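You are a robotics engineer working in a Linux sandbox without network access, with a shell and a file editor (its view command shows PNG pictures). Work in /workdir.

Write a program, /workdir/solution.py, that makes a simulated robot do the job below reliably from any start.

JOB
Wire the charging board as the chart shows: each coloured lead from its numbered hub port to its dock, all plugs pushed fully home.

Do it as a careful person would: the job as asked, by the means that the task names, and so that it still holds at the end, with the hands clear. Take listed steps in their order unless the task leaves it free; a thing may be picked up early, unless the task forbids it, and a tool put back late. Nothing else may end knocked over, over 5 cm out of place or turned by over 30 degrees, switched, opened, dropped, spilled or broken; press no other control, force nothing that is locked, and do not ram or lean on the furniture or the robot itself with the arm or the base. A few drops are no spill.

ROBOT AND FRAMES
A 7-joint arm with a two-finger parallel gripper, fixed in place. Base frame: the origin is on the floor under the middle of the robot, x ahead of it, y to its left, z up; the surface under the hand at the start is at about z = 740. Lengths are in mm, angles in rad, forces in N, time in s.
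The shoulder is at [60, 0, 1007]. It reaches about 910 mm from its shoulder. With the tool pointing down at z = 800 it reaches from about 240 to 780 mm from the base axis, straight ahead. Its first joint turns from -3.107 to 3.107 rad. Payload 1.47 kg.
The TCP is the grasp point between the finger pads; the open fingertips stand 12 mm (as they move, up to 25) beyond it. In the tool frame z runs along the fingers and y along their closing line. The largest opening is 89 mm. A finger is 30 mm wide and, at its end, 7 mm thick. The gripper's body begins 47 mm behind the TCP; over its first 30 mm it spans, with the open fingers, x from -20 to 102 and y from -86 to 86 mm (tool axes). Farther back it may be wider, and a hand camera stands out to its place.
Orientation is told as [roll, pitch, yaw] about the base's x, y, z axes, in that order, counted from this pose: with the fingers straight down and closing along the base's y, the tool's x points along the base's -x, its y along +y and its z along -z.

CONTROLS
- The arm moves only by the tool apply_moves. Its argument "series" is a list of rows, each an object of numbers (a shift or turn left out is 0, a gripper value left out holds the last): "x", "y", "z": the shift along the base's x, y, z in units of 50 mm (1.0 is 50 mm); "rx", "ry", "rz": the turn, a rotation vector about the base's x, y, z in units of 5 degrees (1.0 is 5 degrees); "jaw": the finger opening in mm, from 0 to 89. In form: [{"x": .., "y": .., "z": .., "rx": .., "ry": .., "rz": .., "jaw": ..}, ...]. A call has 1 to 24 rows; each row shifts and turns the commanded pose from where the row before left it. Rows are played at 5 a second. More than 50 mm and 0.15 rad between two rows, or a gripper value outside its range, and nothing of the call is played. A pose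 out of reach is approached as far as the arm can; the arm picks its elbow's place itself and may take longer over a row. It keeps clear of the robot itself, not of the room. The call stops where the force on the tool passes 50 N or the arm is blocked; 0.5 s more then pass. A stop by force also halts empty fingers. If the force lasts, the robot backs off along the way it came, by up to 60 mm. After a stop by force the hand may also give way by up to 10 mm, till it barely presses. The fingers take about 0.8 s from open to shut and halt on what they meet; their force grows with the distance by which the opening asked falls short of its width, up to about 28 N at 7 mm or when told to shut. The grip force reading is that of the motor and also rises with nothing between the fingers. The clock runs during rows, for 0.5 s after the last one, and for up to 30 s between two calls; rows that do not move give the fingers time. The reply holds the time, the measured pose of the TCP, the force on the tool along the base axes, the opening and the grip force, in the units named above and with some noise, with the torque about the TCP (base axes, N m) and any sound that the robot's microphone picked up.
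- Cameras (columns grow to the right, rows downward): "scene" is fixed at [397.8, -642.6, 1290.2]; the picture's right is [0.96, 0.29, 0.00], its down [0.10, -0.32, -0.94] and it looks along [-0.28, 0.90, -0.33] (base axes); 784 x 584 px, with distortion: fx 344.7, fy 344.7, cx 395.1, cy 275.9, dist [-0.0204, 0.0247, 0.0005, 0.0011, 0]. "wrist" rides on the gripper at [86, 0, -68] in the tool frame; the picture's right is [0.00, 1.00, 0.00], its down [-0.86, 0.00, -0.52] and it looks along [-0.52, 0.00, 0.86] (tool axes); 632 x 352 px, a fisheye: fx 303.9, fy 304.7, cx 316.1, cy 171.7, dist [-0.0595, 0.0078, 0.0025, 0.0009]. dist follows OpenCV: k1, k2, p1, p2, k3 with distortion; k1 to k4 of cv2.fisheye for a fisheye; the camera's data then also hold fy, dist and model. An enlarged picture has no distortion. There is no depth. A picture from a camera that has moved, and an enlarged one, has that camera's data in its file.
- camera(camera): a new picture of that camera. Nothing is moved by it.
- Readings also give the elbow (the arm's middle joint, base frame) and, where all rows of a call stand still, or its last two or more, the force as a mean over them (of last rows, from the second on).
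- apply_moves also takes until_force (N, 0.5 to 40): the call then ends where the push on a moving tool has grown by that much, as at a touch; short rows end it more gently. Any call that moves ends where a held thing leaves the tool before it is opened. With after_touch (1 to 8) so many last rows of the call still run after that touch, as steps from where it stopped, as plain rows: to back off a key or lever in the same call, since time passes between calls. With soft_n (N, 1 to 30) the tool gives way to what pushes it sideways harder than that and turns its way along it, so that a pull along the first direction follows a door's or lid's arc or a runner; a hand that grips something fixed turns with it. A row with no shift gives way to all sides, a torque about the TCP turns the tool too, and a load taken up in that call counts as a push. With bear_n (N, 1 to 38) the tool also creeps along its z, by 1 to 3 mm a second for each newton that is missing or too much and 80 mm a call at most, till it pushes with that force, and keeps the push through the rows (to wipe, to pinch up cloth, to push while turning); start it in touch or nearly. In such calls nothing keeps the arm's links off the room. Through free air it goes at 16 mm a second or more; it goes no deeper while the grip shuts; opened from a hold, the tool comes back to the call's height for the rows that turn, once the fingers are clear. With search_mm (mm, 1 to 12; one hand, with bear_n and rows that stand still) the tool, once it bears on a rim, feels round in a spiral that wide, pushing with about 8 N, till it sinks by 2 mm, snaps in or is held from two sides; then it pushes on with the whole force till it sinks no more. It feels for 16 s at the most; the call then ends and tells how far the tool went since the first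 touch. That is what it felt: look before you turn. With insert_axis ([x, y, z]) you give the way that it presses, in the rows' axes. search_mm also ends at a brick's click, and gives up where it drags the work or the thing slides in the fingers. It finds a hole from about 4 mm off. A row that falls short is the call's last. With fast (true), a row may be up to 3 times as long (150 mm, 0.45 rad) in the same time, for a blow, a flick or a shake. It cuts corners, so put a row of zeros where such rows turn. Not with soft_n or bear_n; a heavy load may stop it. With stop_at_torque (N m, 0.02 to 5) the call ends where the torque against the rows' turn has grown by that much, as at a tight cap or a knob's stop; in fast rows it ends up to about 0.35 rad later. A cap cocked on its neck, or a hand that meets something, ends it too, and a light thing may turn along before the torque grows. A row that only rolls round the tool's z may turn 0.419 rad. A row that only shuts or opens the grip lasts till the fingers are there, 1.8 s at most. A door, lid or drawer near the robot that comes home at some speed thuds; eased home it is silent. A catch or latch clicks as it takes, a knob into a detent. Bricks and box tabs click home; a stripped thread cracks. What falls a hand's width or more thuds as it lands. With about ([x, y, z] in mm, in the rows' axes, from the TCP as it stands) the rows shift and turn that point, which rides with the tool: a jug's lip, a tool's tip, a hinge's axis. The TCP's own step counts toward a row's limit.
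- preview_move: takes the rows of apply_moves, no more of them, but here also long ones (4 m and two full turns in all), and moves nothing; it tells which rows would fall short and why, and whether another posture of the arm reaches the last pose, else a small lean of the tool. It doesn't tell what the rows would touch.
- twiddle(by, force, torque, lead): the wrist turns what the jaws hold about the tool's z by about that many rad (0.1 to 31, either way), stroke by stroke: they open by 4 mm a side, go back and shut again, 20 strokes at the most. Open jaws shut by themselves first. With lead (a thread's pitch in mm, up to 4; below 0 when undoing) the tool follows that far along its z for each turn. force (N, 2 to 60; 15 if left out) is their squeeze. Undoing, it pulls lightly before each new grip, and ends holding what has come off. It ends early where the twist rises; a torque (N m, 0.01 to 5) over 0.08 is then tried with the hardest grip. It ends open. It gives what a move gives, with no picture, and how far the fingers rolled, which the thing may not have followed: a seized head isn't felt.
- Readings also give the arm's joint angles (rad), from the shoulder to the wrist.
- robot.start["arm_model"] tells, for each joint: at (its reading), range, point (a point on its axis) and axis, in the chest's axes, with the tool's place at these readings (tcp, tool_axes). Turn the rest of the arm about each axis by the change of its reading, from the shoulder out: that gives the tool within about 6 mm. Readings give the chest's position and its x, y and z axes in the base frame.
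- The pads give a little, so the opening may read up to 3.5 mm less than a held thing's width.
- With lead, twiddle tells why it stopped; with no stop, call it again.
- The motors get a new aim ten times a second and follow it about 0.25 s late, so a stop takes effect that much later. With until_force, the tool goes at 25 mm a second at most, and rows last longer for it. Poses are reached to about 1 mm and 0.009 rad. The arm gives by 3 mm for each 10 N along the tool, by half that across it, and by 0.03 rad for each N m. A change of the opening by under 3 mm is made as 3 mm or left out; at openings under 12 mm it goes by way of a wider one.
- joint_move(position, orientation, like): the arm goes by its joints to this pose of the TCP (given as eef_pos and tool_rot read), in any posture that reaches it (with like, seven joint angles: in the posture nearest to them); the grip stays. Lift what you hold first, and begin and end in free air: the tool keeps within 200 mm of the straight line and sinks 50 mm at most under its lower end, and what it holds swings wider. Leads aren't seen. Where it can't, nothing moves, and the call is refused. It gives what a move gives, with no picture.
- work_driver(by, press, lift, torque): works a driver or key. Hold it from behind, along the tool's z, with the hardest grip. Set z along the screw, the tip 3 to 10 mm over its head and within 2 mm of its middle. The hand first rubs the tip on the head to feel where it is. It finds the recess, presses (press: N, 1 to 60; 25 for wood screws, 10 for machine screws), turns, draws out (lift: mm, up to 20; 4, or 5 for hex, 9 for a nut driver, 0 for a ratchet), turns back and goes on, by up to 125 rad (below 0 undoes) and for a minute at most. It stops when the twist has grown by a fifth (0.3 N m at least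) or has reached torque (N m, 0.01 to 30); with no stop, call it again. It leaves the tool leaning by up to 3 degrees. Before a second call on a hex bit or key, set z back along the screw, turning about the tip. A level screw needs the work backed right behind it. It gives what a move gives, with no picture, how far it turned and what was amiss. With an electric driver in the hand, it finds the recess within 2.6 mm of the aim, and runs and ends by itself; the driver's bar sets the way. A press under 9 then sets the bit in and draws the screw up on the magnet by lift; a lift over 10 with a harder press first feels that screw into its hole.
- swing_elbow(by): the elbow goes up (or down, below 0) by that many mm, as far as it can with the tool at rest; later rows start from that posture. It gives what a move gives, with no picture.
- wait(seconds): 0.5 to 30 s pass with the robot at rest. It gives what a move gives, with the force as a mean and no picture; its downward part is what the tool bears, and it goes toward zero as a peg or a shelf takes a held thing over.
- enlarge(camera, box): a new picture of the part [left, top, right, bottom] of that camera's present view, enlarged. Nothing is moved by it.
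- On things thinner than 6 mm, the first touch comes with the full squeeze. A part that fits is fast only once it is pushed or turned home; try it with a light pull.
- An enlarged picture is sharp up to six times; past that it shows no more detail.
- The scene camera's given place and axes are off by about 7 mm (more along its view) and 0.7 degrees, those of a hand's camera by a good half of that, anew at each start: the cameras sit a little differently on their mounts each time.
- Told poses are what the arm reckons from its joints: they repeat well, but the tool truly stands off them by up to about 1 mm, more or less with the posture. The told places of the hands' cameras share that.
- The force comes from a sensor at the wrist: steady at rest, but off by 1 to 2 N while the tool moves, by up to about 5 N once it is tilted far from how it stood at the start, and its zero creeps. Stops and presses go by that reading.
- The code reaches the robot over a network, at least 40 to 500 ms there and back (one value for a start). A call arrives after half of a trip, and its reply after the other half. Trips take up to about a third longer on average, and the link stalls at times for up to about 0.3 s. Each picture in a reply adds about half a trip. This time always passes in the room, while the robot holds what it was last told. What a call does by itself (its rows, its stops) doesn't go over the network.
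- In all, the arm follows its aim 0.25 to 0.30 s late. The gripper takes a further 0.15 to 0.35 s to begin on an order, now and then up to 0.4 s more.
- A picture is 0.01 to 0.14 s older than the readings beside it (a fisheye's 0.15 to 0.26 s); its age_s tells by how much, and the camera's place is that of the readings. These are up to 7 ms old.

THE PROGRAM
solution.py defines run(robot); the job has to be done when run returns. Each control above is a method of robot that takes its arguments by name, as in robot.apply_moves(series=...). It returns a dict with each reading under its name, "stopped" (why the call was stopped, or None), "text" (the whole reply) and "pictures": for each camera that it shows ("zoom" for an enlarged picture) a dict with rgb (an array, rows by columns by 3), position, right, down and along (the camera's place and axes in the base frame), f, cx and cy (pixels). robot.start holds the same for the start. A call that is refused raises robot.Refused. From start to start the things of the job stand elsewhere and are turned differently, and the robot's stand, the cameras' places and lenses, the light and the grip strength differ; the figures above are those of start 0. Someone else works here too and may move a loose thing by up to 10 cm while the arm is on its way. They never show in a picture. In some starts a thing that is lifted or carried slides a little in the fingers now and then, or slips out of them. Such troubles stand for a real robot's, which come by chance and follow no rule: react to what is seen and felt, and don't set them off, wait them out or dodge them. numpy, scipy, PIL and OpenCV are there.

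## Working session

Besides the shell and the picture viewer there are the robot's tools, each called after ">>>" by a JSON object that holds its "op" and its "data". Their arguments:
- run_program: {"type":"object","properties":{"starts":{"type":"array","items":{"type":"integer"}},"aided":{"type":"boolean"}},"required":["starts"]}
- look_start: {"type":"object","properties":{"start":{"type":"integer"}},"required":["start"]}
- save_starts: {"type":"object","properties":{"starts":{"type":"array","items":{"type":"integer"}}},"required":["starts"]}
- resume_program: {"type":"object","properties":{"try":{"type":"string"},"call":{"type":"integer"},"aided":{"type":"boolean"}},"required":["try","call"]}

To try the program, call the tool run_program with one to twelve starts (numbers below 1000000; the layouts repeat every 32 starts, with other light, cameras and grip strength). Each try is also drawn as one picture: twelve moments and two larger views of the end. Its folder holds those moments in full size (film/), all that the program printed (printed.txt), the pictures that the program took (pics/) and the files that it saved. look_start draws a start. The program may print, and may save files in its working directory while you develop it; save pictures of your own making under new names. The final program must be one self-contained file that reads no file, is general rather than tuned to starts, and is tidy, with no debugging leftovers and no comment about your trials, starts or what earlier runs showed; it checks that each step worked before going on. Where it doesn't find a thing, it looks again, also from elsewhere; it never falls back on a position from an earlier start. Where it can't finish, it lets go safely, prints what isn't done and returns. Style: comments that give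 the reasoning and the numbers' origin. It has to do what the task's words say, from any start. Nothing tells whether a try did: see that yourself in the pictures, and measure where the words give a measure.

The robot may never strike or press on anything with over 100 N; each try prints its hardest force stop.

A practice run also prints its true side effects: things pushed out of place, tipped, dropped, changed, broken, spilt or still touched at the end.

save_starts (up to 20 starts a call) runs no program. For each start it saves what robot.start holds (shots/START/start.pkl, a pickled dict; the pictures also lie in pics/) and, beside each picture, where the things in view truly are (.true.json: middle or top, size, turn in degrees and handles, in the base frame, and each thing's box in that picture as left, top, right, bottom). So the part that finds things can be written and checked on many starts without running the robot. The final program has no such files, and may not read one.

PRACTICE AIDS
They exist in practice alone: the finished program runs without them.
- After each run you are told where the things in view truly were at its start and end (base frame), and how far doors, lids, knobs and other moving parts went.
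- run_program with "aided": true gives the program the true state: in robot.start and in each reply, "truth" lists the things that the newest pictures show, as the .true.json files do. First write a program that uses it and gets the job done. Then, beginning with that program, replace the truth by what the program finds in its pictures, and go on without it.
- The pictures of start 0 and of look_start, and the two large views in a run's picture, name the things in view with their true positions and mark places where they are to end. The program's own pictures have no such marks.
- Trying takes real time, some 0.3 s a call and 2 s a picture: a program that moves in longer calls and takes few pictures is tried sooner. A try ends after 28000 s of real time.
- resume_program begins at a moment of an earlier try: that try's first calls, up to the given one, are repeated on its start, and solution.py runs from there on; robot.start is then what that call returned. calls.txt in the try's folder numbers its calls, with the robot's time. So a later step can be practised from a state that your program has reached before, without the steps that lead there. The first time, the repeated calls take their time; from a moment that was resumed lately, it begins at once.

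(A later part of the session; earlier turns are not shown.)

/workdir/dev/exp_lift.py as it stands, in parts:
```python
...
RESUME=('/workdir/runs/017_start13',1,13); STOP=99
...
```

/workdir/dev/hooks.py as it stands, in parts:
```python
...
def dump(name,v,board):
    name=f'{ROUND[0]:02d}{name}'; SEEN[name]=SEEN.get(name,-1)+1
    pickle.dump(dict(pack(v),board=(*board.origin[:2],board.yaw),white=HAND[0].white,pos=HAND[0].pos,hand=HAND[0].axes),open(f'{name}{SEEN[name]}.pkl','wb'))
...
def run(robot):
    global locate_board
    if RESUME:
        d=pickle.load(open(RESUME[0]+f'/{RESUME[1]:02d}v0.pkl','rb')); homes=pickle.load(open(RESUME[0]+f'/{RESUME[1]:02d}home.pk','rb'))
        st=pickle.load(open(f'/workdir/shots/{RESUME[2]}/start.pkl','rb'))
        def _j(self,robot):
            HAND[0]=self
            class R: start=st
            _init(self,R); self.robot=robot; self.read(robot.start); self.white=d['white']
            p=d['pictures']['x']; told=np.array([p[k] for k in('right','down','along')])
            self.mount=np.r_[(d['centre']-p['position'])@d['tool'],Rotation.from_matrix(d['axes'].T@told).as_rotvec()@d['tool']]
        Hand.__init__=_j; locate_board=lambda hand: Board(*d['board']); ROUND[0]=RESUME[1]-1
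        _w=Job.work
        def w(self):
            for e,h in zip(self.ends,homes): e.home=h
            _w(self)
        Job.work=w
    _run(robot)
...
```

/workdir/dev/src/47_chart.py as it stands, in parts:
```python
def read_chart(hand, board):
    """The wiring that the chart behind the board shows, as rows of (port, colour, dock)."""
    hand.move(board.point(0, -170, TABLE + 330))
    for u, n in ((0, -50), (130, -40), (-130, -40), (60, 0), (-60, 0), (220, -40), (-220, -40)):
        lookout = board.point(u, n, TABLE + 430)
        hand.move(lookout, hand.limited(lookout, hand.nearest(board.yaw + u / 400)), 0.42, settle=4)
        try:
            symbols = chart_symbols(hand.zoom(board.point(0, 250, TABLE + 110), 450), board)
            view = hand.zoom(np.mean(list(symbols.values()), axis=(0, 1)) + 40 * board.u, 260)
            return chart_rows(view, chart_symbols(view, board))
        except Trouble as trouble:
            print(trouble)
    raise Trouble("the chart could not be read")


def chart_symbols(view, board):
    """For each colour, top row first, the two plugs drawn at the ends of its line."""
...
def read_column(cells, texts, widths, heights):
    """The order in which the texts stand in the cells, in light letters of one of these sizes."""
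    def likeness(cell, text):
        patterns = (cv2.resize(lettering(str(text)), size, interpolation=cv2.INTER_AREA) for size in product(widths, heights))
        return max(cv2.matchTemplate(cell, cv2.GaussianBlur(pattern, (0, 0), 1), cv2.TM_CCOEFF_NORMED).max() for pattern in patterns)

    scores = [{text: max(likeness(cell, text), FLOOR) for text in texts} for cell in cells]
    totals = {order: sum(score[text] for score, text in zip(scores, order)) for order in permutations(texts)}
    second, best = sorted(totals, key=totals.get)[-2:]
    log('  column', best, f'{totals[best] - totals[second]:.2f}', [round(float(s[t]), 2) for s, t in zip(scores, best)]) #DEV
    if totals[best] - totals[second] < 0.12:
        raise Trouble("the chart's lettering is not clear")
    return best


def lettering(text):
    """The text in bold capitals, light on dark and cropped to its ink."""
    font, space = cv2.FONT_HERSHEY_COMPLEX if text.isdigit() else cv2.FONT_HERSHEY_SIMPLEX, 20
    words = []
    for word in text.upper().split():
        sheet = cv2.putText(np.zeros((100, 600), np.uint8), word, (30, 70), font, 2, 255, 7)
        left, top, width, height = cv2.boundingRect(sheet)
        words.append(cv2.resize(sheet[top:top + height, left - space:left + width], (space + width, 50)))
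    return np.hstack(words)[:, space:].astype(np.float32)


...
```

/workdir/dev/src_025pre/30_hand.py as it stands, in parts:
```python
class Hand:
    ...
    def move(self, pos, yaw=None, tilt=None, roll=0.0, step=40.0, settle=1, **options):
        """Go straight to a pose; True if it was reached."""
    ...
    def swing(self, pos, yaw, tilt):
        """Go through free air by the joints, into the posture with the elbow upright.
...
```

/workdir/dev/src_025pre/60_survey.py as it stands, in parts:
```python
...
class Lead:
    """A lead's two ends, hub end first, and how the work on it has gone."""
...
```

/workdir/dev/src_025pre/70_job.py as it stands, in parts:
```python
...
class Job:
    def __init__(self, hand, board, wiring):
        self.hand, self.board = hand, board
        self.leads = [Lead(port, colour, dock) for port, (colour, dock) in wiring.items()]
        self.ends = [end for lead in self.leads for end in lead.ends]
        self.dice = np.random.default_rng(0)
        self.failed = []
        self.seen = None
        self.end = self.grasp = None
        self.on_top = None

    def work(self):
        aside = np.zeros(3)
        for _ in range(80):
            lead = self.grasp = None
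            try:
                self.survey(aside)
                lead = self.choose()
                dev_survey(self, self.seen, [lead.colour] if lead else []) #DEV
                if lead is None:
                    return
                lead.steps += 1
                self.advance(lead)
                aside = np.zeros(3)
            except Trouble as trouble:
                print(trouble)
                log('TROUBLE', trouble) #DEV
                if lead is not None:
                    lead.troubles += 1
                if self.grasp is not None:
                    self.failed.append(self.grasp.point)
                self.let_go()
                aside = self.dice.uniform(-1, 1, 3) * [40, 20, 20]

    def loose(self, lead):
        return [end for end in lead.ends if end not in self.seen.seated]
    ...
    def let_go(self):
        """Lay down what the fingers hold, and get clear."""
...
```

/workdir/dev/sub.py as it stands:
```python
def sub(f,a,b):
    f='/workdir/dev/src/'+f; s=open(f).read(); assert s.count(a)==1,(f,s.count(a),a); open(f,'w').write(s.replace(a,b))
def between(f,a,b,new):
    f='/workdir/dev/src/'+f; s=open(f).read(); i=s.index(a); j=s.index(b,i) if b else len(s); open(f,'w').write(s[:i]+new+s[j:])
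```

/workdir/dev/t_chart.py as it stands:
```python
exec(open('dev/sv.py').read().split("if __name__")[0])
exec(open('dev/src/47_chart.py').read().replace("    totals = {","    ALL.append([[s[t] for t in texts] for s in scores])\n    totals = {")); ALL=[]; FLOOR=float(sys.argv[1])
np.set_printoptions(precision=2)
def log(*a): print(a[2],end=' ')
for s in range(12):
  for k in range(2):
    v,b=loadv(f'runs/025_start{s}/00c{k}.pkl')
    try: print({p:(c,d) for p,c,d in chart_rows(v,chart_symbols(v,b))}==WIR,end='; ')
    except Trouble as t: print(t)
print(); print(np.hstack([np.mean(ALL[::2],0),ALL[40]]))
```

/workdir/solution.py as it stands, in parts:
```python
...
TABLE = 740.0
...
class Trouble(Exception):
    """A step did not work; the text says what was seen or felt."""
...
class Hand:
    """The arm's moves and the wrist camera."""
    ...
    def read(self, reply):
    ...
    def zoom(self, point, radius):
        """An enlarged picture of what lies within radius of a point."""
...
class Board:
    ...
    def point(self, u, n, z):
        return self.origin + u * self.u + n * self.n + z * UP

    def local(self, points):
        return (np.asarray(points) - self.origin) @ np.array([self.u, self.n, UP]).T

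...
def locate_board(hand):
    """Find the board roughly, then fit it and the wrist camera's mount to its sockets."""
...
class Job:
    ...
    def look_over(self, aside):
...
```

```bash
cd /workdir; cat > /tmp/e.py <<'EOF'
exec(open('/workdir/dev/sub.py').read())
f='47_chart.py'
between(f,"    def likeness(cell, text):","    totals = {",'''    fonts = (cv2.FONT_HERSHEY_SIMPLEX, cv2.FONT_HERSHEY_COMPLEX)
    patterns = {text: [lettering(str(text), *style) for style in product(fonts, widths, heights)] for text in texts}

    def likeness(cell, text):
        return max(cv2.matchTemplate(cell, pattern, cv2.TM_CCOEFF_NORMED).max() for pattern in patterns[text])

    scores = [{text: max(likeness(cell, text), 0.5) for text in texts} for cell in cells]
''')
between(f,"def lettering(text):",None,'''def lettering(text, font, width, height):
    """The text in bold capitals, light on dark, filling a picture of that size."""
    words, space = [], 20
    for word in text.upper().split():
        sheet = cv2.putText(np.zeros((100, 600), np.uint8), word, (30, 70), font, 2, 255, 7)
        x, y, w, h = cv2.boundingRect(sheet)
        words.append(cv2.resize(sheet[y:y + h, x - space:x + w], (space + w, 50)))
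    line = cv2.resize(np.hstack(words)[:, space:], (width, height), interpolation=cv2.INTER_AREA)
    return cv2.GaussianBlur(line.astype(np.float32), (0, 0), 1)
''')
sub(f,'''            symbols = chart_symbols(hand.zoom(board.point(0, 250, TABLE + 110), 450), board)
''','''            log('chart from', board.local(hand.pos), np.round(hand.reply['joint angles'], 1)) #DEV
            symbols = chart_symbols(hand.zoom(board.point(0, 250, TABLE + 110), 450), board)
''')
sub(f,'''            return chart_rows(view''','''            dump('c', view, board) #DEV
            return chart_rows(view''')
sub(f,"< 0.12:","< 0.1:")
EOF
python3 /tmp/e.py; python3 dev/t_chart.py 0
cat > dev/exp_chart.py <<'EOF'

def run(robot):
    global chart_rows
    hand = Hand(robot)
    board = locate_board(hand)
    real=chart_rows
    def chart_rows(*a):
        log('READ',real(*a)==[(1,"blue", "face brush"),(2,"orange", "toothbrush"),(3,"green", "flosser"),(4,"red", "lash curler")]); raise Trouble('')
    try: read_chart(hand,board)
    except Trouble: pass
    Job(hand,board,{}).look_over(np.zeros(3))
print=lambda *a: log(*a)
EOF
cat dev/src/*.py dev/hooks.py dev/exp_chart.py > solution.py; python3 -m py_compile solution.py
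```

```text
0.33 0.53 True; 0.38 0.60 True; 0.37 0.63 True; 0.33 0.57 True; 0.37 0.62 True; 0.36 0.60 True; 0.38 0.68 True; 0.42 0.66 True; 0.35 0.63 True; 0.34 0.58 True; 0.31 0.57 True; 0.36 0.56 True; 0.33 0.62 True; 0.40 0.62 True; 0.36 0.62 True; 0.38 0.64 True; 0.34 0.60 True; 0.37 0.62 True; 0.34 0.56 True; 0.39 0.64 True; 0.23 0.62 True; 0.08 the chart's lettering is not clear
0.31 0.58 True; 0.36 0.59 True; 
[[0.89 0.58 0.62 0.65 0.89 0.53 0.6  0.66]
 [0.61 0.9  0.5  0.56 0.53 0.93 0.5  0.5 ]
 [0.65 0.62 0.79 0.64 0.61 0.63 0.81 0.57]
 [0.69 0.5  0.53 0.77 0.5  0.5  0.5  0.5 ]]
```

>>> {"op": "run_program", "data": {"starts": [10,11,12,13,14,15,16,17,18,19,20]}}

```text
start 10: the program crashed; ended at 50 s after 22 calls; force stops 0; side effects: none; picture: runs/026_start10/film.png
truly, at the start (base frame, mm): blue lead middle [498.0, 128.0, 743.0]; blue plug middle [393.0, 215.0, 745.0], turned 41.0 degrees; blue plug middle [443.0, 244.0, 745.0], turned 36.0 degrees; orange lead middle [191.0, 561.0, 743.0]; orange plug middle [279.0, 462.0, 745.0], turned -125.0 degrees; orange plug middle [314.0, 510.0, 746.0], turned -125.0 degrees; green lead middle [225.0, 418.0, 743.0]; green plug middle [330.0, 336.0, 745.0], turned -115.0 degrees; green plug middle [356.0, 390.0, 746.0], turned -115.0 degrees; red lead middle [544.0, 225.0, 743.0]; red plug middle [447.0, 314.0, 745.0], turned 35.0 degrees; red plug middle [496.0, 349.0, 745.0], turned 29.0 degrees; water flosser middle [676.0, 307.0, 907.0], turned -43.0 degrees; lash curler middle [581.0, 396.0, 864.0], turned -43.0 degrees
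truly, at the end (base frame, mm): blue lead middle [498.0, 128.0, 743.0]; blue plug middle [393.0, 215.0, 745.0], turned 41.0 degrees; blue plug middle [443.0, 244.0, 745.0], turned 36.0 degrees; orange lead middle [191.0, 561.0, 743.0]; orange plug middle [279.0, 462.0, 745.0], turned -125.0 degrees; orange plug middle [314.0, 510.0, 746.0], turned -125.0 degrees; green lead middle [225.0, 418.0, 743.0]; green plug middle [330.0, 336.0, 745.0], turned -115.0 degrees; green plug middle [356.0, 390.0, 746.0], turned -115.0 degrees; red lead middle [544.0, 225.0, 743.0]; red plug middle [447.0, 314.0, 745.0], turned 35.0 degrees; red plug middle [496.0, 349.0, 745.0], turned 29.0 degrees; face brush middle [330.0, 625.0, 853.0], turned -43.0 degrees; lash curler middle [581.0, 396.0, 864.0], turned -43.0 degrees; travel toothbrush middle [237.0, 717.0, 915.0], turned -43.0 degrees; wiring chart middle [500.0, 673.0, 873.0], turned -40.0 degrees
Traceback (most recent call last):
  File "solution.py", line 1478, in run
    try: read_chart(hand,board)
         ~~~~~~~~~~^^^^^^^^^^^^
  File "solution.py", line 389, in read_chart
    log('chart from', board.local(hand.pos), np.round(hand.reply['joint angles'], 1)) #DEV
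    ~~~^^^^^^^^^^^^^^^^^^^^^^^^^^^^^^^^^^^^^^^^^^^^^^^^^^^^^^^^^^^^^^^^^^^^^^^^^^^^^^
  File "solution.py", line 1415, in log
    def log(*a): print(*a,file=LOG,flush=True)
                 ~~~~~^^^^^^^^^^^^^^^^^^^^^^^^
TypeError: <lambda>() got an unexpected keyword argument 'file'

start 11: the program crashed; ended at 60 s after 22 calls; force stops 0; side effects: none; picture: runs/026_start11/film.png
truly, at the start (base frame, mm): blue lead middle [634.0, 137.0, 743.0]; blue plug middle [502.0, 162.0, 745.0], turned 65.0 degrees; blue plug middle [529.0, 216.0, 745.0], turned 65.0 degrees; orange lead middle [455.0, 447.0, 743.0]; orange plug middle [476.0, 317.0, 745.0], turned -159.0 degrees; orange plug middle [533.0, 337.0, 746.0], turned -159.0 degrees; green lead middle [273.0, 496.0, 743.0]; green plug middle [301.0, 365.0, 745.0], turned -155.0 degrees; green plug middle [355.0, 391.0, 746.0], turned -155.0 degrees; red lead middle [712.0, 124.0, 743.0]; red plug middle [602.0, 200.0, 745.0], turned 44.0 degrees; red plug middle [647.0, 238.0, 745.0], turned 42.0 degrees; lash curler middle [742.0, 298.0, 864.0], turned -49.0 degrees; face brush middle [516.0, 551.0, 853.0], turned -49.0 degrees
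truly, at the end (base frame, mm): blue lead middle [634.0, 137.0, 743.0]; blue plug middle [502.0, 162.0, 745.0], turned 65.0 degrees; blue plug middle [529.0, 216.0, 745.0], turned 65.0 degrees; orange lead middle [455.0, 447.0, 743.0]; orange plug middle [476.0, 317.0, 745.0], turned -159.0 degrees; orange plug middle [533.0, 337.0, 746.0], turned -159.0 degrees; green lead middle [273.0, 496.0, 743.0]; green plug middle [301.0, 365.0, 745.0], turned -155.0 degrees; green plug middle [355.0, 391.0, 746.0], turned -155.0 degrees; red lead middle [712.0, 124.0, 743.0]; red plug middle [602.0, 200.0, 745.0], turned 44.0 degrees; red plug middle [647.0, 238.0, 745.0], turned 42.0 degrees; face brush middle [516.0, 551.0, 853.0], turned -49.0 degrees; lash curler middle [742.0, 298.0, 864.0], turned -49.0 degrees; travel toothbrush middle [433.0, 651.0, 915.0], turned -49.0 degrees; water flosser middle [828.0, 200.0, 907.0], turned -49.0 degrees
Traceback (most recent call last):
  File "solution.py", line 1478, in run
    try: read_chart(hand,board)
         ~~~~~~~~~~^^^^^^^^^^^^
  File "solution.py", line 389, in read_chart
    log('chart from', board.local(hand.pos), np.round(hand.reply['joint angles'], 1)) #DEV
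    ~~~^^^^^^^^^^^^^^^^^^^^^^^^^^^^^^^^^^^^^^^^^^^^^^^^^^^^^^^^^^^^^^^^^^^^^^^^^^^^^^
  File "solution.py", line 1415, in log
    def log(*a): print(*a,file=LOG,flush=True)
                 ~~~~~^^^^^^^^^^^^^^^^^^^^^^^^
TypeError: <lambda>() got an unexpected keyword argument 'file'

start 12: the program crashed; ended at 53 s after 22 calls; force stops 0; side effects: none; picture: runs/026_start12/film.png
truly, at the start (base frame, mm): blue lead middle [317.0, 217.0, 743.0]; blue plug middle [217.0, 306.0, 745.0], turned 36.0 degrees; blue plug middle [267.0, 340.0, 745.0], turned 36.0 degrees; orange lead middle [148.0, 496.0, 743.0]; orange plug middle [223.0, 386.0, 745.0], turned -133.0 degrees; orange plug middle [264.0, 430.0, 746.0], turned -133.0 degrees; green lead middle [11.0, 434.0, 741.0]; green plug middle [133.0, 380.0, 745.0], turned -101.0 degrees; green plug middle [144.0, 438.0, 746.0], turned -101.0 degrees; red lead middle [527.0, 217.0, 743.0]; red plug middle [412.0, 284.0, 745.0], turned 47.0 degrees; red plug middle [454.0, 327.0, 745.0], turned 47.0 degrees; travel toothbrush middle [175.0, 718.0, 915.0], turned -44.0 degrees; face brush middle [266.0, 625.0, 853.0], turned -44.0 degrees
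truly, at the end (base frame, mm): blue lead middle [317.0, 217.0, 743.0]; blue plug middle [217.0, 306.0, 745.0], turned 36.0 degrees; blue plug middle [267.0, 340.0, 745.0], turned 36.0 degrees; orange lead middle [148.0, 496.0, 743.0]; orange plug middle [223.0, 386.0, 745.0], turned -133.0 degrees; orange plug middle [264.0, 430.0, 746.0], turned -133.0 degrees; green lead middle [11.0, 434.0, 741.0]; green plug middle [133.0, 380.0, 745.0], turned -101.0 degrees; green plug middle [144.0, 438.0, 746.0], turned -101.0 degrees; red lead middle [527.0, 217.0, 743.0]; red plug middle [412.0, 284.0, 745.0], turned 47.0 degrees; red plug middle [454.0, 327.0, 745.0], turned 47.0 degrees; face brush middle [266.0, 625.0, 853.0], turned -44.0 degrees; lash curler middle [512.0, 390.0, 864.0], turned -44.0 degrees; travel toothbrush middle [175.0, 718.0, 915.0], turned -44.0 degrees; water flosser middle [605.0, 300.0, 907.0], turned -44.0 degrees
Traceback (most recent call last):
  File "solution.py", line 1478, in run
    try: read_chart(hand,board)
         ~~~~~~~~~~^^^^^^^^^^^^
  File "solution.py", line 389, in read_chart
    log('chart from', board.local(hand.pos), np.round(hand.reply['joint angles'], 1)) #DEV
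    ~~~^^^^^^^^^^^^^^^^^^^^^^^^^^^^^^^^^^^^^^^^^^^^^^^^^^^^^^^^^^^^^^^^^^^^^^^^^^^^^^
  File "solution.py", line 1415, in log
    def log(*a): print(*a,file=LOG,flush=True)
                 ~~~~~^^^^^^^^^^^^^^^^^^^^^^^^
TypeError: <lambda>() got an unexpected keyword argument 'file'

start 13: the program crashed; ended at 50 s after 22 calls; force stops 0; side effects: none; picture: runs/026_start13/film.png
truly, at the start (base frame, mm): blue lead middle [512.0, 131.0, 743.0]; blue plug middle [379.0, 144.0, 745.0], turned 72.0 degrees; blue plug middle [399.0, 200.0, 745.0], turned 72.0 degrees; orange lead middle [312.0, 456.0, 743.0]; orange plug middle [373.0, 338.0, 745.0], turned -140.0 degrees; orange plug middle [419.0, 377.0, 746.0], turned -140.0 degrees; green lead middle [189.0, 372.0, 743.0]; green plug middle [283.0, 278.0, 745.0], turned -122.0 degrees; green plug middle [315.0, 328.0, 746.0], turned -122.0 degrees; red lead middle [594.0, 204.0, 743.0]; red plug middle [478.0, 252.0, 745.0], turned 65.0 degrees; red plug middle [504.0, 306.0, 745.0], turned 65.0 degrees; lash curler middle [614.0, 320.0, 864.0], turned -46.0 degrees; water flosser middle [705.0, 227.0, 907.0], turned -46.0 degrees
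truly, at the end (base frame, mm): blue lead middle [512.0, 131.0, 743.0]; blue plug middle [379.0, 144.0, 745.0], turned 72.0 degrees; blue plug middle [399.0, 200.0, 745.0], turned 72.0 degrees; orange lead middle [312.0, 456.0, 743.0]; orange plug middle [373.0, 338.0, 745.0], turned -140.0 degrees; orange plug middle [419.0, 377.0, 746.0], turned -140.0 degrees; green lead middle [189.0, 372.0, 743.0]; green plug middle [283.0, 278.0, 745.0], turned -122.0 degrees; green plug middle [315.0, 328.0, 746.0], turned -122.0 degrees; red lead middle [594.0, 204.0, 743.0]; red plug middle [478.0, 252.0, 745.0], turned 65.0 degrees; red plug middle [504.0, 306.0, 745.0], turned 65.0 degrees; face brush middle [374.0, 561.0, 853.0], turned -46.0 degrees; lash curler middle [614.0, 320.0, 864.0], turned -46.0 degrees; travel toothbrush middle [286.0, 657.0, 915.0], turned -46.0 degrees; water flosser middle [705.0, 227.0, 907.0], turned -46.0 degrees
Traceback (most recent call last):
  File "solution.py", line 1478, in run
    try: read_chart(hand,board)
         ~~~~~~~~~~^^^^^^^^^^^^
  File "solution.py", line 389, in read_chart
    log('chart from', board.local(hand.pos), np.round(hand.reply['joint angles'], 1)) #DEV
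    ~~~^^^^^^^^^^^^^^^^^^^^^^^^^^^^^^^^^^^^^^^^^^^^^^^^^^^^^^^^^^^^^^^^^^^^^^^^^^^^^^
  File "solution.py", line 1415, in log
    def log(*a): print(*a,file=LOG,flush=True)
                 ~~~~~^^^^^^^^^^^^^^^^^^^^^^^^
TypeError: <lambda>() got an unexpected keyword argument 'file'

start 14: the program crashed; ended at 48 s after 22 calls; force stops 0; side effects: none; picture: runs/026_start14/film.png
truly, at the start (base frame, mm): blue lead middle [359.0, 215.0, 743.0]; blue plug middle [274.0, 318.0, 745.0], turned 27.0 degrees; blue plug middle [328.0, 344.0, 745.0], turned 27.0 degrees; orange lead middle [270.0, 492.0, 744.0]; orange plug middle [353.0, 391.0, 745.0], turned -128.0 degrees; orange plug middle [391.0, 438.0, 746.0], turned -128.0 degrees; green lead middle [191.0, 596.0, 743.0]; green plug middle [245.0, 474.0, 745.0], turned -143.0 degrees; green plug middle [293.0, 509.0, 746.0], turned -143.0 degrees; red lead middle [476.0, 225.0, 743.0]; red plug middle [399.0, 334.0, 745.0], turned 22.0 degrees; red plug middle [455.0, 355.0, 745.0], turned 22.0 degrees; face brush middle [397.0, 627.0, 853.0], turned -50.0 degrees; travel toothbrush middle [316.0, 728.0, 915.0], turned -50.0 degrees
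truly, at the end (base frame, mm): blue lead middle [359.0, 215.0, 743.0]; blue plug middle [274.0, 318.0, 745.0], turned 27.0 degrees; blue plug middle [328.0, 344.0, 745.0], turned 27.0 degrees; orange lead middle [270.0, 492.0, 744.0]; orange plug middle [353.0, 391.0, 745.0], turned -128.0 degrees; orange plug middle [391.0, 438.0, 746.0], turned -128.0 degrees; green lead middle [191.0, 596.0, 743.0]; green plug middle [245.0, 474.0, 745.0], turned -143.0 degrees; green plug middle [293.0, 509.0, 746.0], turned -143.0 degrees; red lead middle [476.0, 225.0, 743.0]; red plug middle [399.0, 334.0, 745.0], turned 22.0 degrees; red plug middle [455.0, 355.0, 745.0], turned 22.0 degrees; face brush middle [397.0, 627.0, 853.0], turned -50.0 degrees; lash curler middle [618.0, 369.0, 864.0], turned -50.0 degrees; travel toothbrush middle [316.0, 728.0, 915.0], turned -50.0 degrees; water flosser middle [702.0, 269.0, 907.0], turned -50.0 degrees
Traceback (most recent call last):
  File "solution.py", line 1478, in run
    try: read_chart(hand,board)
         ~~~~~~~~~~^^^^^^^^^^^^
  File "solution.py", line 389, in read_chart
    log('chart from', board.local(hand.pos), np.round(hand.reply['joint angles'], 1)) #DEV
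    ~~~^^^^^^^^^^^^^^^^^^^^^^^^^^^^^^^^^^^^^^^^^^^^^^^^^^^^^^^^^^^^^^^^^^^^^^^^^^^^^^
  File "solution.py", line 1415, in log
    def log(*a): print(*a,file=LOG,flush=True)
                 ~~~~~^^^^^^^^^^^^^^^^^^^^^^^^
TypeError: <lambda>() got an unexpected keyword argument 'file'

start 15: the program crashed; ended at 52 s after 22 calls; force stops 0; side effects: none; picture: runs/026_start15/film.png
truly, at the start (base frame, mm): blue lead middle [508.0, 93.0, 743.0]; blue plug middle [396.0, 164.0, 745.0], turned 45.0 degrees; blue plug middle [439.0, 206.0, 745.0], turned 45.0 degrees; orange lead middle [259.0, 410.0, 743.0]; orange plug middle [344.0, 301.0, 745.0], turned -99.0 degrees; orange plug middle [354.0, 360.0, 746.0], turned -99.0 degrees; green lead middle [146.0, 463.0, 743.0]; green plug middle [203.0, 342.0, 745.0], turned -142.0 degrees; green plug middle [250.0, 378.0, 746.0], turned -142.0 degrees; red lead middle [665.0, 178.0, 743.0]; red plug middle [546.0, 227.0, 745.0], turned 62.0 degrees; red plug middle [576.0, 280.0, 745.0], turned 62.0 degrees; travel toothbrush middle [289.0, 662.0, 915.0], turned -43.0 degrees
truly, at the end (base frame, mm): blue lead middle [508.0, 93.0, 743.0]; blue plug middle [396.0, 164.0, 745.0], turned 45.0 degrees; blue plug middle [439.0, 206.0, 745.0], turned 45.0 degrees; orange lead middle [259.0, 410.0, 743.0]; orange plug middle [344.0, 301.0, 745.0], turned -99.0 degrees; orange plug middle [354.0, 360.0, 746.0], turned -99.0 degrees; green lead middle [146.0, 463.0, 743.0]; green plug middle [203.0, 342.0, 745.0], turned -142.0 degrees; green plug middle [250.0, 378.0, 746.0], turned -142.0 degrees; red lead middle [665.0, 178.0, 743.0]; red plug middle [546.0, 227.0, 745.0], turned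 62.0 degrees; red plug middle [576.0, 280.0, 745.0], turned 62.0 degrees; face brush middle [381.0, 570.0, 853.0], turned -43.0 degrees; lash curler middle [632.0, 340.0, 864.0], turned -43.0 degrees; travel toothbrush middle [289.0, 662.0, 915.0], turned -43.0 degrees; water flosser middle [727.0, 251.0, 907.0], turned -43.0 degrees
Traceback (most recent call last):
  File "solution.py", line 1478, in run
    try: read_chart(hand,board)
         ~~~~~~~~~~^^^^^^^^^^^^
  File "solution.py", line 389, in read_chart
    log('chart from', board.local(hand.pos), np.round(hand.reply['joint angles'], 1)) #DEV
    ~~~^^^^^^^^^^^^^^^^^^^^^^^^^^^^^^^^^^^^^^^^^^^^^^^^^^^^^^^^^^^^^^^^^^^^^^^^^^^^^^
  File "solution.py", line 1415, in log
    def log(*a): print(*a,file=LOG,flush=True)
                 ~~~~~^^^^^^^^^^^^^^^^^^^^^^^^
TypeError: <lambda>() got an unexpected keyword argument 'file'

start 16: the program crashed; ended at 62 s after 24 calls; force stops 0; side effects: none; picture: runs/026_start16/film.png
truly, at the start (base frame, mm): blue lead middle [452.0, 16.0, 742.0]; blue plug middle [390.0, 134.0, 745.0], turned 15.0 degrees; blue plug middle [448.0, 148.0, 745.0], turned 15.0 degrees; orange lead middle [290.0, 509.0, 743.0]; orange plug middle [340.0, 397.0, 745.0], turned -156.0 degrees; orange plug middle [395.0, 422.0, 746.0], turned -156.0 degrees; green lead middle [337.0, 380.0, 743.0]; green plug middle [338.0, 246.0, 745.0], turned -167.0 degrees; green plug middle [396.0, 260.0, 746.0], turned -167.0 degrees; red lead middle [628.0, 165.0, 743.0]; red plug middle [513.0, 217.0, 745.0], turned 64.0 degrees; red plug middle [541.0, 271.0, 745.0], turned 64.0 degrees; water flosser middle [734.0, 189.0, 907.0], turned -47.0 degrees; lash curler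 middle [645.0, 283.0, 864.0], turned -47.0 degrees
truly, at the end (base frame, mm): blue lead middle [452.0, 16.0, 742.0]; blue plug middle [390.0, 134.0, 745.0], turned 15.0 degrees; blue plug middle [448.0, 148.0, 745.0], turned 15.0 degrees; orange lead middle [290.0, 509.0, 743.0]; orange plug middle [340.0, 397.0, 745.0], turned -156.0 degrees; orange plug middle [395.0, 422.0, 746.0], turned -156.0 degrees; green lead middle [337.0, 380.0, 743.0]; green plug middle [338.0, 246.0, 745.0], turned -167.0 degrees; green plug middle [396.0, 260.0, 746.0], turned -167.0 degrees; red lead middle [628.0, 165.0, 743.0]; red plug middle [513.0, 217.0, 745.0], turned 64.0 degrees; red plug middle [541.0, 271.0, 745.0], turned 64.0 degrees; face brush middle [408.0, 527.0, 853.0], turned -47.0 degrees; lash curler middle [645.0, 283.0, 864.0], turned -47.0 degrees; travel toothbrush middle [321.0, 624.0, 915.0], turned -47.0 degrees; water flosser middle [734.0, 189.0, 907.0], turned -47.0 degrees
Traceback (most recent call last):
  File "solution.py", line 1478, in run
    try: read_chart(hand,board)
         ~~~~~~~~~~^^^^^^^^^^^^
  File "solution.py", line 389, in read_chart
    log('chart from', board.local(hand.pos), np.round(hand.reply['joint angles'], 1)) #DEV
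    ~~~^^^^^^^^^^^^^^^^^^^^^^^^^^^^^^^^^^^^^^^^^^^^^^^^^^^^^^^^^^^^^^^^^^^^^^^^^^^^^^
  File "solution.py", line 1415, in log
    def log(*a): print(*a,file=LOG,flush=True)
                 ~~~~~^^^^^^^^^^^^^^^^^^^^^^^^
TypeError: <lambda>() got an unexpected keyword argument 'file'

start 17: the program crashed; ended at 48 s after 22 calls; force stops 0; side effects: none; picture: runs/026_start17/film.png
truly, at the start (base frame, mm): blue lead middle [402.0, 96.0, 742.0]; blue plug middle [365.0, 224.0, 745.0], turned 3.0 degrees; blue plug middle [425.0, 226.0, 745.0], turned 3.0 degrees; orange lead middle [418.0, 408.0, 743.0]; orange plug middle [455.0, 293.0, 745.0], turned -166.0 degrees; orange plug middle [514.0, 306.0, 746.0], turned -166.0 degrees; green lead middle [127.0, 405.0, 741.0]; green plug middle [241.0, 335.0, 745.0], turned -109.0 degrees; green plug middle [260.0, 390.0, 746.0], turned -109.0 degrees; red lead middle [605.0, 113.0, 743.0]; red plug middle [519.0, 214.0, 745.0], turned 28.0 degrees; red plug middle [573.0, 241.0, 745.0], turned 28.0 degrees; lash curler middle [673.0, 228.0, 864.0], turned -52.0 degrees
truly, at the end (base frame, mm): blue lead middle [402.0, 96.0, 742.0]; blue plug middle [365.0, 224.0, 745.0], turned 3.0 degrees; blue plug middle [425.0, 226.0, 745.0], turned 3.0 degrees; orange lead middle [418.0, 408.0, 743.0]; orange plug middle [455.0, 293.0, 745.0], turned -166.0 degrees; orange plug middle [514.0, 306.0, 746.0], turned -166.0 degrees; green lead middle [127.0, 405.0, 741.0]; green plug middle [241.0, 335.0, 745.0], turned -109.0 degrees; green plug middle [260.0, 390.0, 746.0], turned -109.0 degrees; red lead middle [605.0, 113.0, 743.0]; red plug middle [519.0, 214.0, 745.0], turned 28.0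 degrees; red plug middle [573.0, 241.0, 745.0], turned 28.0 degrees; face brush middle [460.0, 493.0, 853.0], turned -52.0 degrees; lash curler middle [673.0, 228.0, 864.0], turned -52.0 degrees; travel toothbrush middle [383.0, 598.0, 915.0], turned -52.0 degrees; water flosser middle [753.0, 125.0, 907.0], turned -52.0 degrees
Traceback (most recent call last):
  File "solution.py", line 1478, in run
    try: read_chart(hand,board)
         ~~~~~~~~~~^^^^^^^^^^^^
  File "solution.py", line 389, in read_chart
    log('chart from', board.local(hand.pos), np.round(hand.reply['joint angles'], 1)) #DEV
    ~~~^^^^^^^^^^^^^^^^^^^^^^^^^^^^^^^^^^^^^^^^^^^^^^^^^^^^^^^^^^^^^^^^^^^^^^^^^^^^^^
  File "solution.py", line 1415, in log
    def log(*a): print(*a,file=LOG,flush=True)
                 ~~~~~^^^^^^^^^^^^^^^^^^^^^^^^
TypeError: <lambda>() got an unexpected keyword argument 'file'

start 18: the program crashed; ended at 49 s after 22 calls; force stops 0; side effects: none; picture: runs/026_start18/film.png
truly, at the start (base frame, mm): blue lead middle [503.0, 145.0, 743.0]; blue plug middle [405.0, 235.0, 745.0], turned 35.0 degrees; blue plug middle [455.0, 268.0, 745.0], turned 35.0 degrees; orange lead middle [216.0, 701.0, 774.0]; orange plug middle [234.0, 586.0, 745.0], turned -164.0 degrees; orange plug middle [291.0, 603.0, 746.0], turned -164.0 degrees; green lead middle [218.0, 497.0, 743.0]; green plug middle [288.0, 383.0, 745.0], turned -135.0 degrees; green plug middle [331.0, 425.0, 746.0], turned -135.0 degrees; red lead middle [505.0, 377.0, 743.0]; red plug middle [382.0, 427.0, 745.0], turned 55.0 degrees; red plug middle [418.0, 476.0, 745.0], turned 55.0 degrees; water flosser middle [690.0, 345.0, 907.0], turned -43.0 degrees; lash curler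 middle [595.0, 433.0, 864.0], turned -43.0 degrees
truly, at the end (base frame, mm): blue lead middle [503.0, 145.0, 743.0]; blue plug middle [405.0, 235.0, 745.0], turned 35.0 degrees; blue plug middle [455.0, 268.0, 745.0], turned 35.0 degrees; orange lead middle [216.0, 701.0, 774.0]; orange plug middle [234.0, 586.0, 745.0], turned -164.0 degrees; orange plug middle [291.0, 603.0, 746.0], turned -164.0 degrees; green lead middle [218.0, 497.0, 743.0]; green plug middle [288.0, 383.0, 745.0], turned -135.0 degrees; green plug middle [331.0, 425.0, 746.0], turned -135.0 degrees; red lead middle [505.0, 377.0, 743.0]; red plug middle [382.0, 427.0, 745.0], turned 55.0 degrees; red plug middle [418.0, 476.0, 745.0], turned 55.0 degrees; face brush middle [343.0, 661.0, 853.0], turned -43.0 degrees; lash curler middle [595.0, 433.0, 864.0], turned -43.0 degrees; travel toothbrush middle [250.0, 752.0, 915.0], turned -43.0 degrees; water flosser middle [690.0, 345.0, 907.0], turned -43.0 degrees
Traceback (most recent call last):
  File "solution.py", line 1478, in run
    try: read_chart(hand,board)
         ~~~~~~~~~~^^^^^^^^^^^^
  File "solution.py", line 389, in read_chart
    log('chart from', board.local(hand.pos), np.round(hand.reply['joint angles'], 1)) #DEV
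    ~~~^^^^^^^^^^^^^^^^^^^^^^^^^^^^^^^^^^^^^^^^^^^^^^^^^^^^^^^^^^^^^^^^^^^^^^^^^^^^^^
  File "solution.py", line 1415, in log
    def log(*a): print(*a,file=LOG,flush=True)
                 ~~~~~^^^^^^^^^^^^^^^^^^^^^^^^
TypeError: <lambda>() got an unexpected keyword argument 'file'

start 19: the program crashed; ended at 54 s after 22 calls; force stops 0; side effects: none; picture: runs/026_start19/film.png
truly, at the start (base frame, mm): blue lead middle [652.0, 121.0, 743.0]; blue plug middle [560.0, 217.0, 745.0], turned 31.0 degrees; blue plug middle [613.0, 247.0, 745.0], turned 31.0 degrees; orange lead middle [332.0, 511.0, 743.0]; orange plug middle [444.0, 439.0, 745.0], turned -110.0 degrees; orange plug middle [465.0, 495.0, 746.0], turned -110.0 degrees; green lead middle [218.0, 432.0, 743.0]; green plug middle [323.0, 351.0, 745.0], turned -115.0 degrees; green plug middle [349.0, 405.0, 746.0], turned -115.0 degrees; red lead middle [589.0, 249.0, 743.0]; red plug middle [459.0, 291.0, 745.0], turned 53.0 degrees; red plug middle [496.0, 338.0, 745.0], turned 53.0 degrees; travel toothbrush middle [357.0, 715.0, 915.0], turned -45.0 degrees; face brush middle [447.0, 620.0, 853.0], turned -45.0 degrees
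truly, at the end (base frame, mm): blue lead middle [652.0, 121.0, 743.0]; blue plug middle [560.0, 217.0, 745.0], turned 31.0 degrees; blue plug middle [613.0, 247.0, 745.0], turned 31.0 degrees; orange lead middle [332.0, 511.0, 743.0]; orange plug middle [444.0, 439.0, 745.0], turned -110.0 degrees; orange plug middle [465.0, 495.0, 746.0], turned -110.0 degrees; green lead middle [218.0, 432.0, 743.0]; green plug middle [323.0, 351.0, 745.0], turned -115.0 degrees; green plug middle [349.0, 405.0, 746.0], turned -115.0 degrees; red lead middle [589.0, 249.0, 743.0]; red plug middle [459.0, 291.0, 745.0], turned 53.0 degrees; red plug middle [496.0, 338.0, 745.0], turned 53.0 degrees; face brush middle [447.0, 620.0, 853.0], turned -45.0 degrees; lash curler middle [689.0, 382.0, 864.0], turned -45.0 degrees; travel toothbrush middle [357.0, 715.0, 915.0], turned -45.0 degrees; water flosser middle [781.0, 290.0, 907.0], turned -45.0 degrees
Traceback (most recent call last):
  File "solution.py", line 1478, in run
    try: read_chart(hand,board)
         ~~~~~~~~~~^^^^^^^^^^^^
  File "solution.py", line 389, in read_chart
    log('chart from', board.local(hand.pos), np.round(hand.reply['joint angles'], 1)) #DEV
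    ~~~^^^^^^^^^^^^^^^^^^^^^^^^^^^^^^^^^^^^^^^^^^^^^^^^^^^^^^^^^^^^^^^^^^^^^^^^^^^^^^
  File "solution.py", line 1415, in log
    def log(*a): print(*a,file=LOG,flush=True)
                 ~~~~~^^^^^^^^^^^^^^^^^^^^^^^^
TypeError: <lambda>() got an unexpected keyword argument 'file'

start 20: the program crashed; ended at 49 s after 22 calls; force stops 0; side effects: none; picture: runs/026_start20/film.png
truly, at the start (base frame, mm): blue lead middle [565.0, 201.0, 743.0]; blue plug middle [445.0, 258.0, 745.0], turned 52.0 degrees; blue plug middle [483.0, 305.0, 745.0], turned 52.0 degrees; orange lead middle [190.0, 653.0, 744.0]; orange plug middle [239.0, 547.0, 745.0], turned -163.0 degrees; orange plug middle [296.0, 564.0, 746.0], turned -163.0 degrees; green lead middle [133.0, 586.0, 743.0]; green plug middle [148.0, 453.0, 745.0], turned -161.0 degrees; green plug middle [205.0, 472.0, 746.0], turned -161.0 degrees; red lead middle [402.0, 258.0, 744.0]; red plug middle [296.0, 336.0, 745.0], turned 39.0 degrees; red plug middle [343.0, 373.0, 745.0], turned 39.0 degrees; lash curler middle [563.0, 423.0, 864.0], turned -44.0 degrees; water flosser middle [657.0, 332.0, 907.0], turned -44.0 degrees; face brush middle [318.0, 658.0, 853.0], turned -44.0 degrees
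truly, at the end (base frame, mm): blue lead middle [565.0, 201.0, 743.0]; blue plug middle [445.0, 258.0, 745.0], turned 52.0 degrees; blue plug middle [483.0, 305.0, 745.0], turned 52.0 degrees; orange lead middle [190.0, 653.0, 744.0]; orange plug middle [239.0, 547.0, 745.0], turned -163.0 degrees; orange plug middle [296.0, 564.0, 746.0], turned -163.0 degrees; green lead middle [133.0, 586.0, 743.0]; green plug middle [148.0, 453.0, 745.0], turned -161.0 degrees; green plug middle [205.0, 472.0, 746.0], turned -161.0 degrees; red lead middle [402.0, 258.0, 744.0]; red plug middle [296.0, 336.0, 745.0], turned 39.0 degrees; red plug middle [343.0, 373.0, 745.0], turned 39.0 degrees; face brush middle [318.0, 658.0, 853.0], turned -44.0 degrees; lash curler middle [563.0, 423.0, 864.0], turned -44.0 degrees; travel toothbrush middle [227.0, 751.0, 915.0], turned -44.0 degrees; water flosser middle [657.0, 332.0, 907.0], turned -44.0 degrees
Traceback (most recent call last):
  File "solution.py", line 1478, in run
    try: read_chart(hand,board)
         ~~~~~~~~~~^^^^^^^^^^^^
  File "solution.py", line 389, in read_chart
    log('chart from', board.local(hand.pos), np.round(hand.reply['joint angles'], 1)) #DEV
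    ~~~^^^^^^^^^^^^^^^^^^^^^^^^^^^^^^^^^^^^^^^^^^^^^^^^^^^^^^^^^^^^^^^^^^^^^^^^^^^^^^
  File "solution.py", line 1415, in log
    def log(*a): print(*a,file=LOG,flush=True)
                 ~~~~~^^^^^^^^^^^^^^^^^^^^^^^^
TypeError: <lambda>() got an unexpected keyword argument 'file'
```

```bash
cd /workdir; cat > dev/cb.py <<'EOF'
import sys,glob,re
for D in sorted(glob.glob(f'runs/{sys.argv[1]}_*')):
    t=open(D+'/log.txt').read(); out=[]
    for blk in t.split('chart from')[1:]:
        m=re.findall(r'\) (\d\.\d\d) \[',blk); out.append(('OK' if 'READ True' in blk else 'WRONG' if 'READ False' in blk else 'lines' if 'four lines' in blk else 'unclear')+' '+'/'.join(m)+' SHORT'*blk.count('SHORT'))
    print(D[9:],*out,sep=' | ')
EOF
python3 dev/cb.py 026; grep "chart from\|SHORT\|SWING" runs/026_start11/log.txt
```

```text
start10
start11
start12
start13
start14
start15
start16
start17
start18
start19
start20
```

```bash
cd /workdir; sed -i '/^print=lambda/d' dev/exp_chart.py; python3 - <<'EOF'
exec(open('/workdir/dev/sub.py').read())
sub('47_chart.py','''            print(trouble)
''','''            print(trouble)
            log(trouble) #DEV
''')
EOF
cat dev/src/*.py dev/hooks.py dev/exp_chart.py > solution.py; python3 -m py_compile solution.py
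```

```text
(no output)
```

>>> {"op": "run_program", "data": {"starts": [10,19]}}

```text
start 10: the program ran to its end; ended at 87 s after 51 calls; force stops 0; side effects: none; picture: runs/027_start10/film.png
truly, at the start (base frame, mm): blue lead middle [498.0, 128.0, 743.0]; blue plug middle [393.0, 215.0, 745.0], turned 41.0 degrees; blue plug middle [443.0, 244.0, 745.0], turned 36.0 degrees; orange lead middle [191.0, 561.0, 743.0]; orange plug middle [279.0, 462.0, 745.0], turned -125.0 degrees; orange plug middle [314.0, 510.0, 746.0], turned -125.0 degrees; green lead middle [225.0, 418.0, 743.0]; green plug middle [330.0, 336.0, 745.0], turned -115.0 degrees; green plug middle [356.0, 390.0, 746.0], turned -115.0 degrees; red lead middle [544.0, 225.0, 743.0]; red plug middle [447.0, 314.0, 745.0], turned 35.0 degrees; red plug middle [496.0, 349.0, 745.0], turned 29.0 degrees; water flosser middle [676.0, 307.0, 907.0], turned -43.0 degrees; lash curler middle [581.0, 396.0, 864.0], turned -43.0 degrees
truly, at the end (base frame, mm): blue lead middle [498.0, 128.0, 743.0]; blue plug middle [393.0, 215.0, 745.0], turned 41.0 degrees; blue plug middle [443.0, 244.0, 745.0], turned 36.0 degrees; orange lead middle [191.0, 561.0, 743.0]; orange plug middle [279.0, 462.0, 745.0], turned -125.0 degrees; orange plug middle [314.0, 510.0, 746.0], turned -125.0 degrees; green lead middle [225.0, 418.0, 743.0]; green plug middle [330.0, 336.0, 745.0], turned -115.0 degrees; green plug middle [356.0, 390.0, 746.0], turned -115.0 degrees; red lead middle [544.0, 225.0, 743.0]; red plug middle [447.0, 314.0, 745.0], turned 35.0 degrees; red plug middle [496.0, 349.0, 745.0], turned 29.0 degrees; water flosser middle [676.0, 307.0, 907.0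], turned -43.0 degrees; lash curler middle [581.0, 396.0, 864.0], turned -43.0 degrees






the chart's four lines are not all to be seen

start 19: the program ran to its end; ended at 96 s after 51 calls; force stops 0; side effects: none; picture: runs/027_start19/film.png
truly, at the start (base frame, mm): blue lead middle [652.0, 121.0, 743.0]; blue plug middle [560.0, 217.0, 745.0], turned 31.0 degrees; blue plug middle [613.0, 247.0, 745.0], turned 31.0 degrees; orange lead middle [332.0, 511.0, 743.0]; orange plug middle [444.0, 439.0, 745.0], turned -110.0 degrees; orange plug middle [465.0, 495.0, 746.0], turned -110.0 degrees; green lead middle [218.0, 432.0, 743.0]; green plug middle [323.0, 351.0, 745.0], turned -115.0 degrees; green plug middle [349.0, 405.0, 746.0], turned -115.0 degrees; red lead middle [589.0, 249.0, 743.0]; red plug middle [459.0, 291.0, 745.0], turned 53.0 degrees; red plug middle [496.0, 338.0, 745.0], turned 53.0 degrees; travel toothbrush middle [357.0, 715.0, 915.0], turned -45.0 degrees; face brush middle [447.0, 620.0, 853.0], turned -45.0 degrees
truly, at the end (base frame, mm): blue lead middle [652.0, 121.0, 743.0]; blue plug middle [560.0, 217.0, 745.0], turned 31.0 degrees; blue plug middle [613.0, 247.0, 745.0], turned 31.0 degrees; orange lead middle [332.0, 511.0, 743.0]; orange plug middle [444.0, 439.0, 745.0], turned -110.0 degrees; orange plug middle [465.0, 495.0, 746.0], turned -110.0 degrees; green lead middle [218.0, 432.0, 743.0]; green plug middle [323.0, 351.0, 745.0], turned -115.0 degrees; green plug middle [349.0, 405.0, 746.0], turned -115.0 degrees; red lead middle [589.0, 249.0, 743.0]; red plug middle [459.0, 291.0, 745.0], turned 53.0 degrees; red plug middle [496.0, 338.0, 745.0], turned 53.0 degrees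; water flosser middle [781.0, 290.0, 907.0], turned -45.0 degrees; lash curler middle [689.0, 382.0, 864.0], turned -45.0 degrees
```

```bash
cd /workdir; python3 dev/cb.py 027; grep -h "chart from\|SHORT\|SWING" runs/027_start*/log.txt
```

```text
start10 | OK 0.21/0.46 | OK 0.23/0.48 | OK 0.21/0.58 | OK 0.19/0.43 | OK 0.32/0.45 | OK 0.28/0.47 | lines 
start19 | OK 0.35/0.59 | OK 0.33/0.53 | OK 0.33/0.51 | OK 0.34/0.55 | OK 0.38/0.57 | OK 0.38/0.59 | OK 0.35/0.52
chart from [  -0.3  -50.2 1170.7] [ 2.4  0.4 -1.9  1.6  0.7  1.3  2.3]
chart from [ 129.7  -40.5 1169.7] [ 2.1  0.3 -1.8  1.6  0.6  1.3  2.3]
chart from [-129.6  -39.8 1169.4] [ 2.3  0.4 -1.6  1.5  0.7  1.3  2.4]
chart from [  59.8    0.3 1169.8] [ 1.9  0.4 -1.5  1.5  0.7  1.3  2.4]
chart from [ -59.8   -0.3 1170.7] [ 2.   0.4 -1.4  1.4  0.7  1.3  2.4]
chart from [ 219.8  -39.6 1169.6] [ 1.4  0.4 -1.3  1.4  0.7  1.5  1.9]
chart from [-219.6  -39.7 1169.4] [ 2.2  0.5 -1.4  1.3  0.8  1.4  2.4]
chart from [   0.3  -49.7 1169.9] [ 1.7  0.4 -1.4  1.4  0.7  1.4  2.4]
chart from [ 129.9  -39.6 1169.5] [ 1.2  0.5 -1.2  1.2  0.8  1.5  2.2]
chart from [-130.1  -40.1 1170.4] [ 1.8  0.5 -1.3  1.2  0.8  1.4  2.4]
chart from [  60.4    0.4 1169.8] [ 1.3  0.6 -1.2  1.   0.9  1.5  2.4]
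chart from [ -60.1   -0.2 1170.6] [ 1.4  0.6 -1.2  1.   0.8  1.5  2.4]
chart from [ 219.5  -39.3 1169.6] [ 0.6  0.7 -1.   0.7  1.   1.8  2. ]
chart from [-219.2  -40.3 1169.8] [ 1.7  0.6 -1.2  1.1  0.8  1.4  2.4]
  SWING [-0.5  0.   0.8] [ 2.9  0.6 -2.   2.   0.8  1.1  2.3] [ 1.5  0.  -0.2  1.8 -0.2  1.1  0.6] 3.5 None
```

```bash
cd /workdir; python3 - <<'EOF'
exec(open('/workdir/dev/sub.py').read())
sub('47_chart.py','''    hand.move(board.point(0, -170, TABLE + 330))
''','''    hand.move(board.point(0, -170, TABLE + 330))
    hand.swing(hand.pos, hand.yaw, 0.42)
''')
f='70_job.py'
sub(f,"[Lead(port, colour, dock) for port, (colour, dock) in wiring.items()]","[Lead(*row) for row in wiring]")
sub(f,'''                aside = self.dice.uniform(-1, 1, 3) * [40, 20, 20]
''','''                aside = self.dice.uniform(-1, 1, 3) * [40, 20, 20]
        self.let_go()
''')
between(f,"def run(robot):",None,'''def run(robot):
    hand, job = Hand(robot), None
    try:
        board = locate_board(hand)
        log('mount', hand.mount[:3], hand.mount[3:] * 100, board.origin, np.degrees(board.yaw)) #DEV
        job = Job(hand, board, read_chart(hand, board))
        job.work()
    except Trouble as trouble:
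        print(trouble)
    if job is None:
        print("Not done: no lead is wired.")
    elif all(end.home for end in job.ends):
        print("Done: all plugs are home.")
    else:
        print("Not done:", ", ".join(str(end) for end in job.ends if not end.home))
''')
EOF
sed -i 's/^WIR=.*/WIR=[(1,"blue", "face brush"),(2,"orange", "toothbrush"),(3,"green", "flosser"),(4,"red", "lash curler")]/' dev/sv.py
python3 - <<'EOF'
f='/workdir/dev/hooks.py'; s=open(f).read()
s=s.replace("    global locate_board\n","    global locate_board, read_chart\n").replace("ROUND[0]=RESUME[1]-1\n",'ROUND[0]=RESUME[1]-1\n        read_chart=lambda h,b:[(1,"blue", "face brush"),(2,"orange", "toothbrush"),(3,"green", "flosser"),(4,"red", "lash curler")]\n')
open(f,'w').write(s)
EOF
STOP=34 sh dev/build.sh; python3 dev/lint.py; cp -r dev/src dev/src_028
```

```text
unused ['time'] [] set()
```

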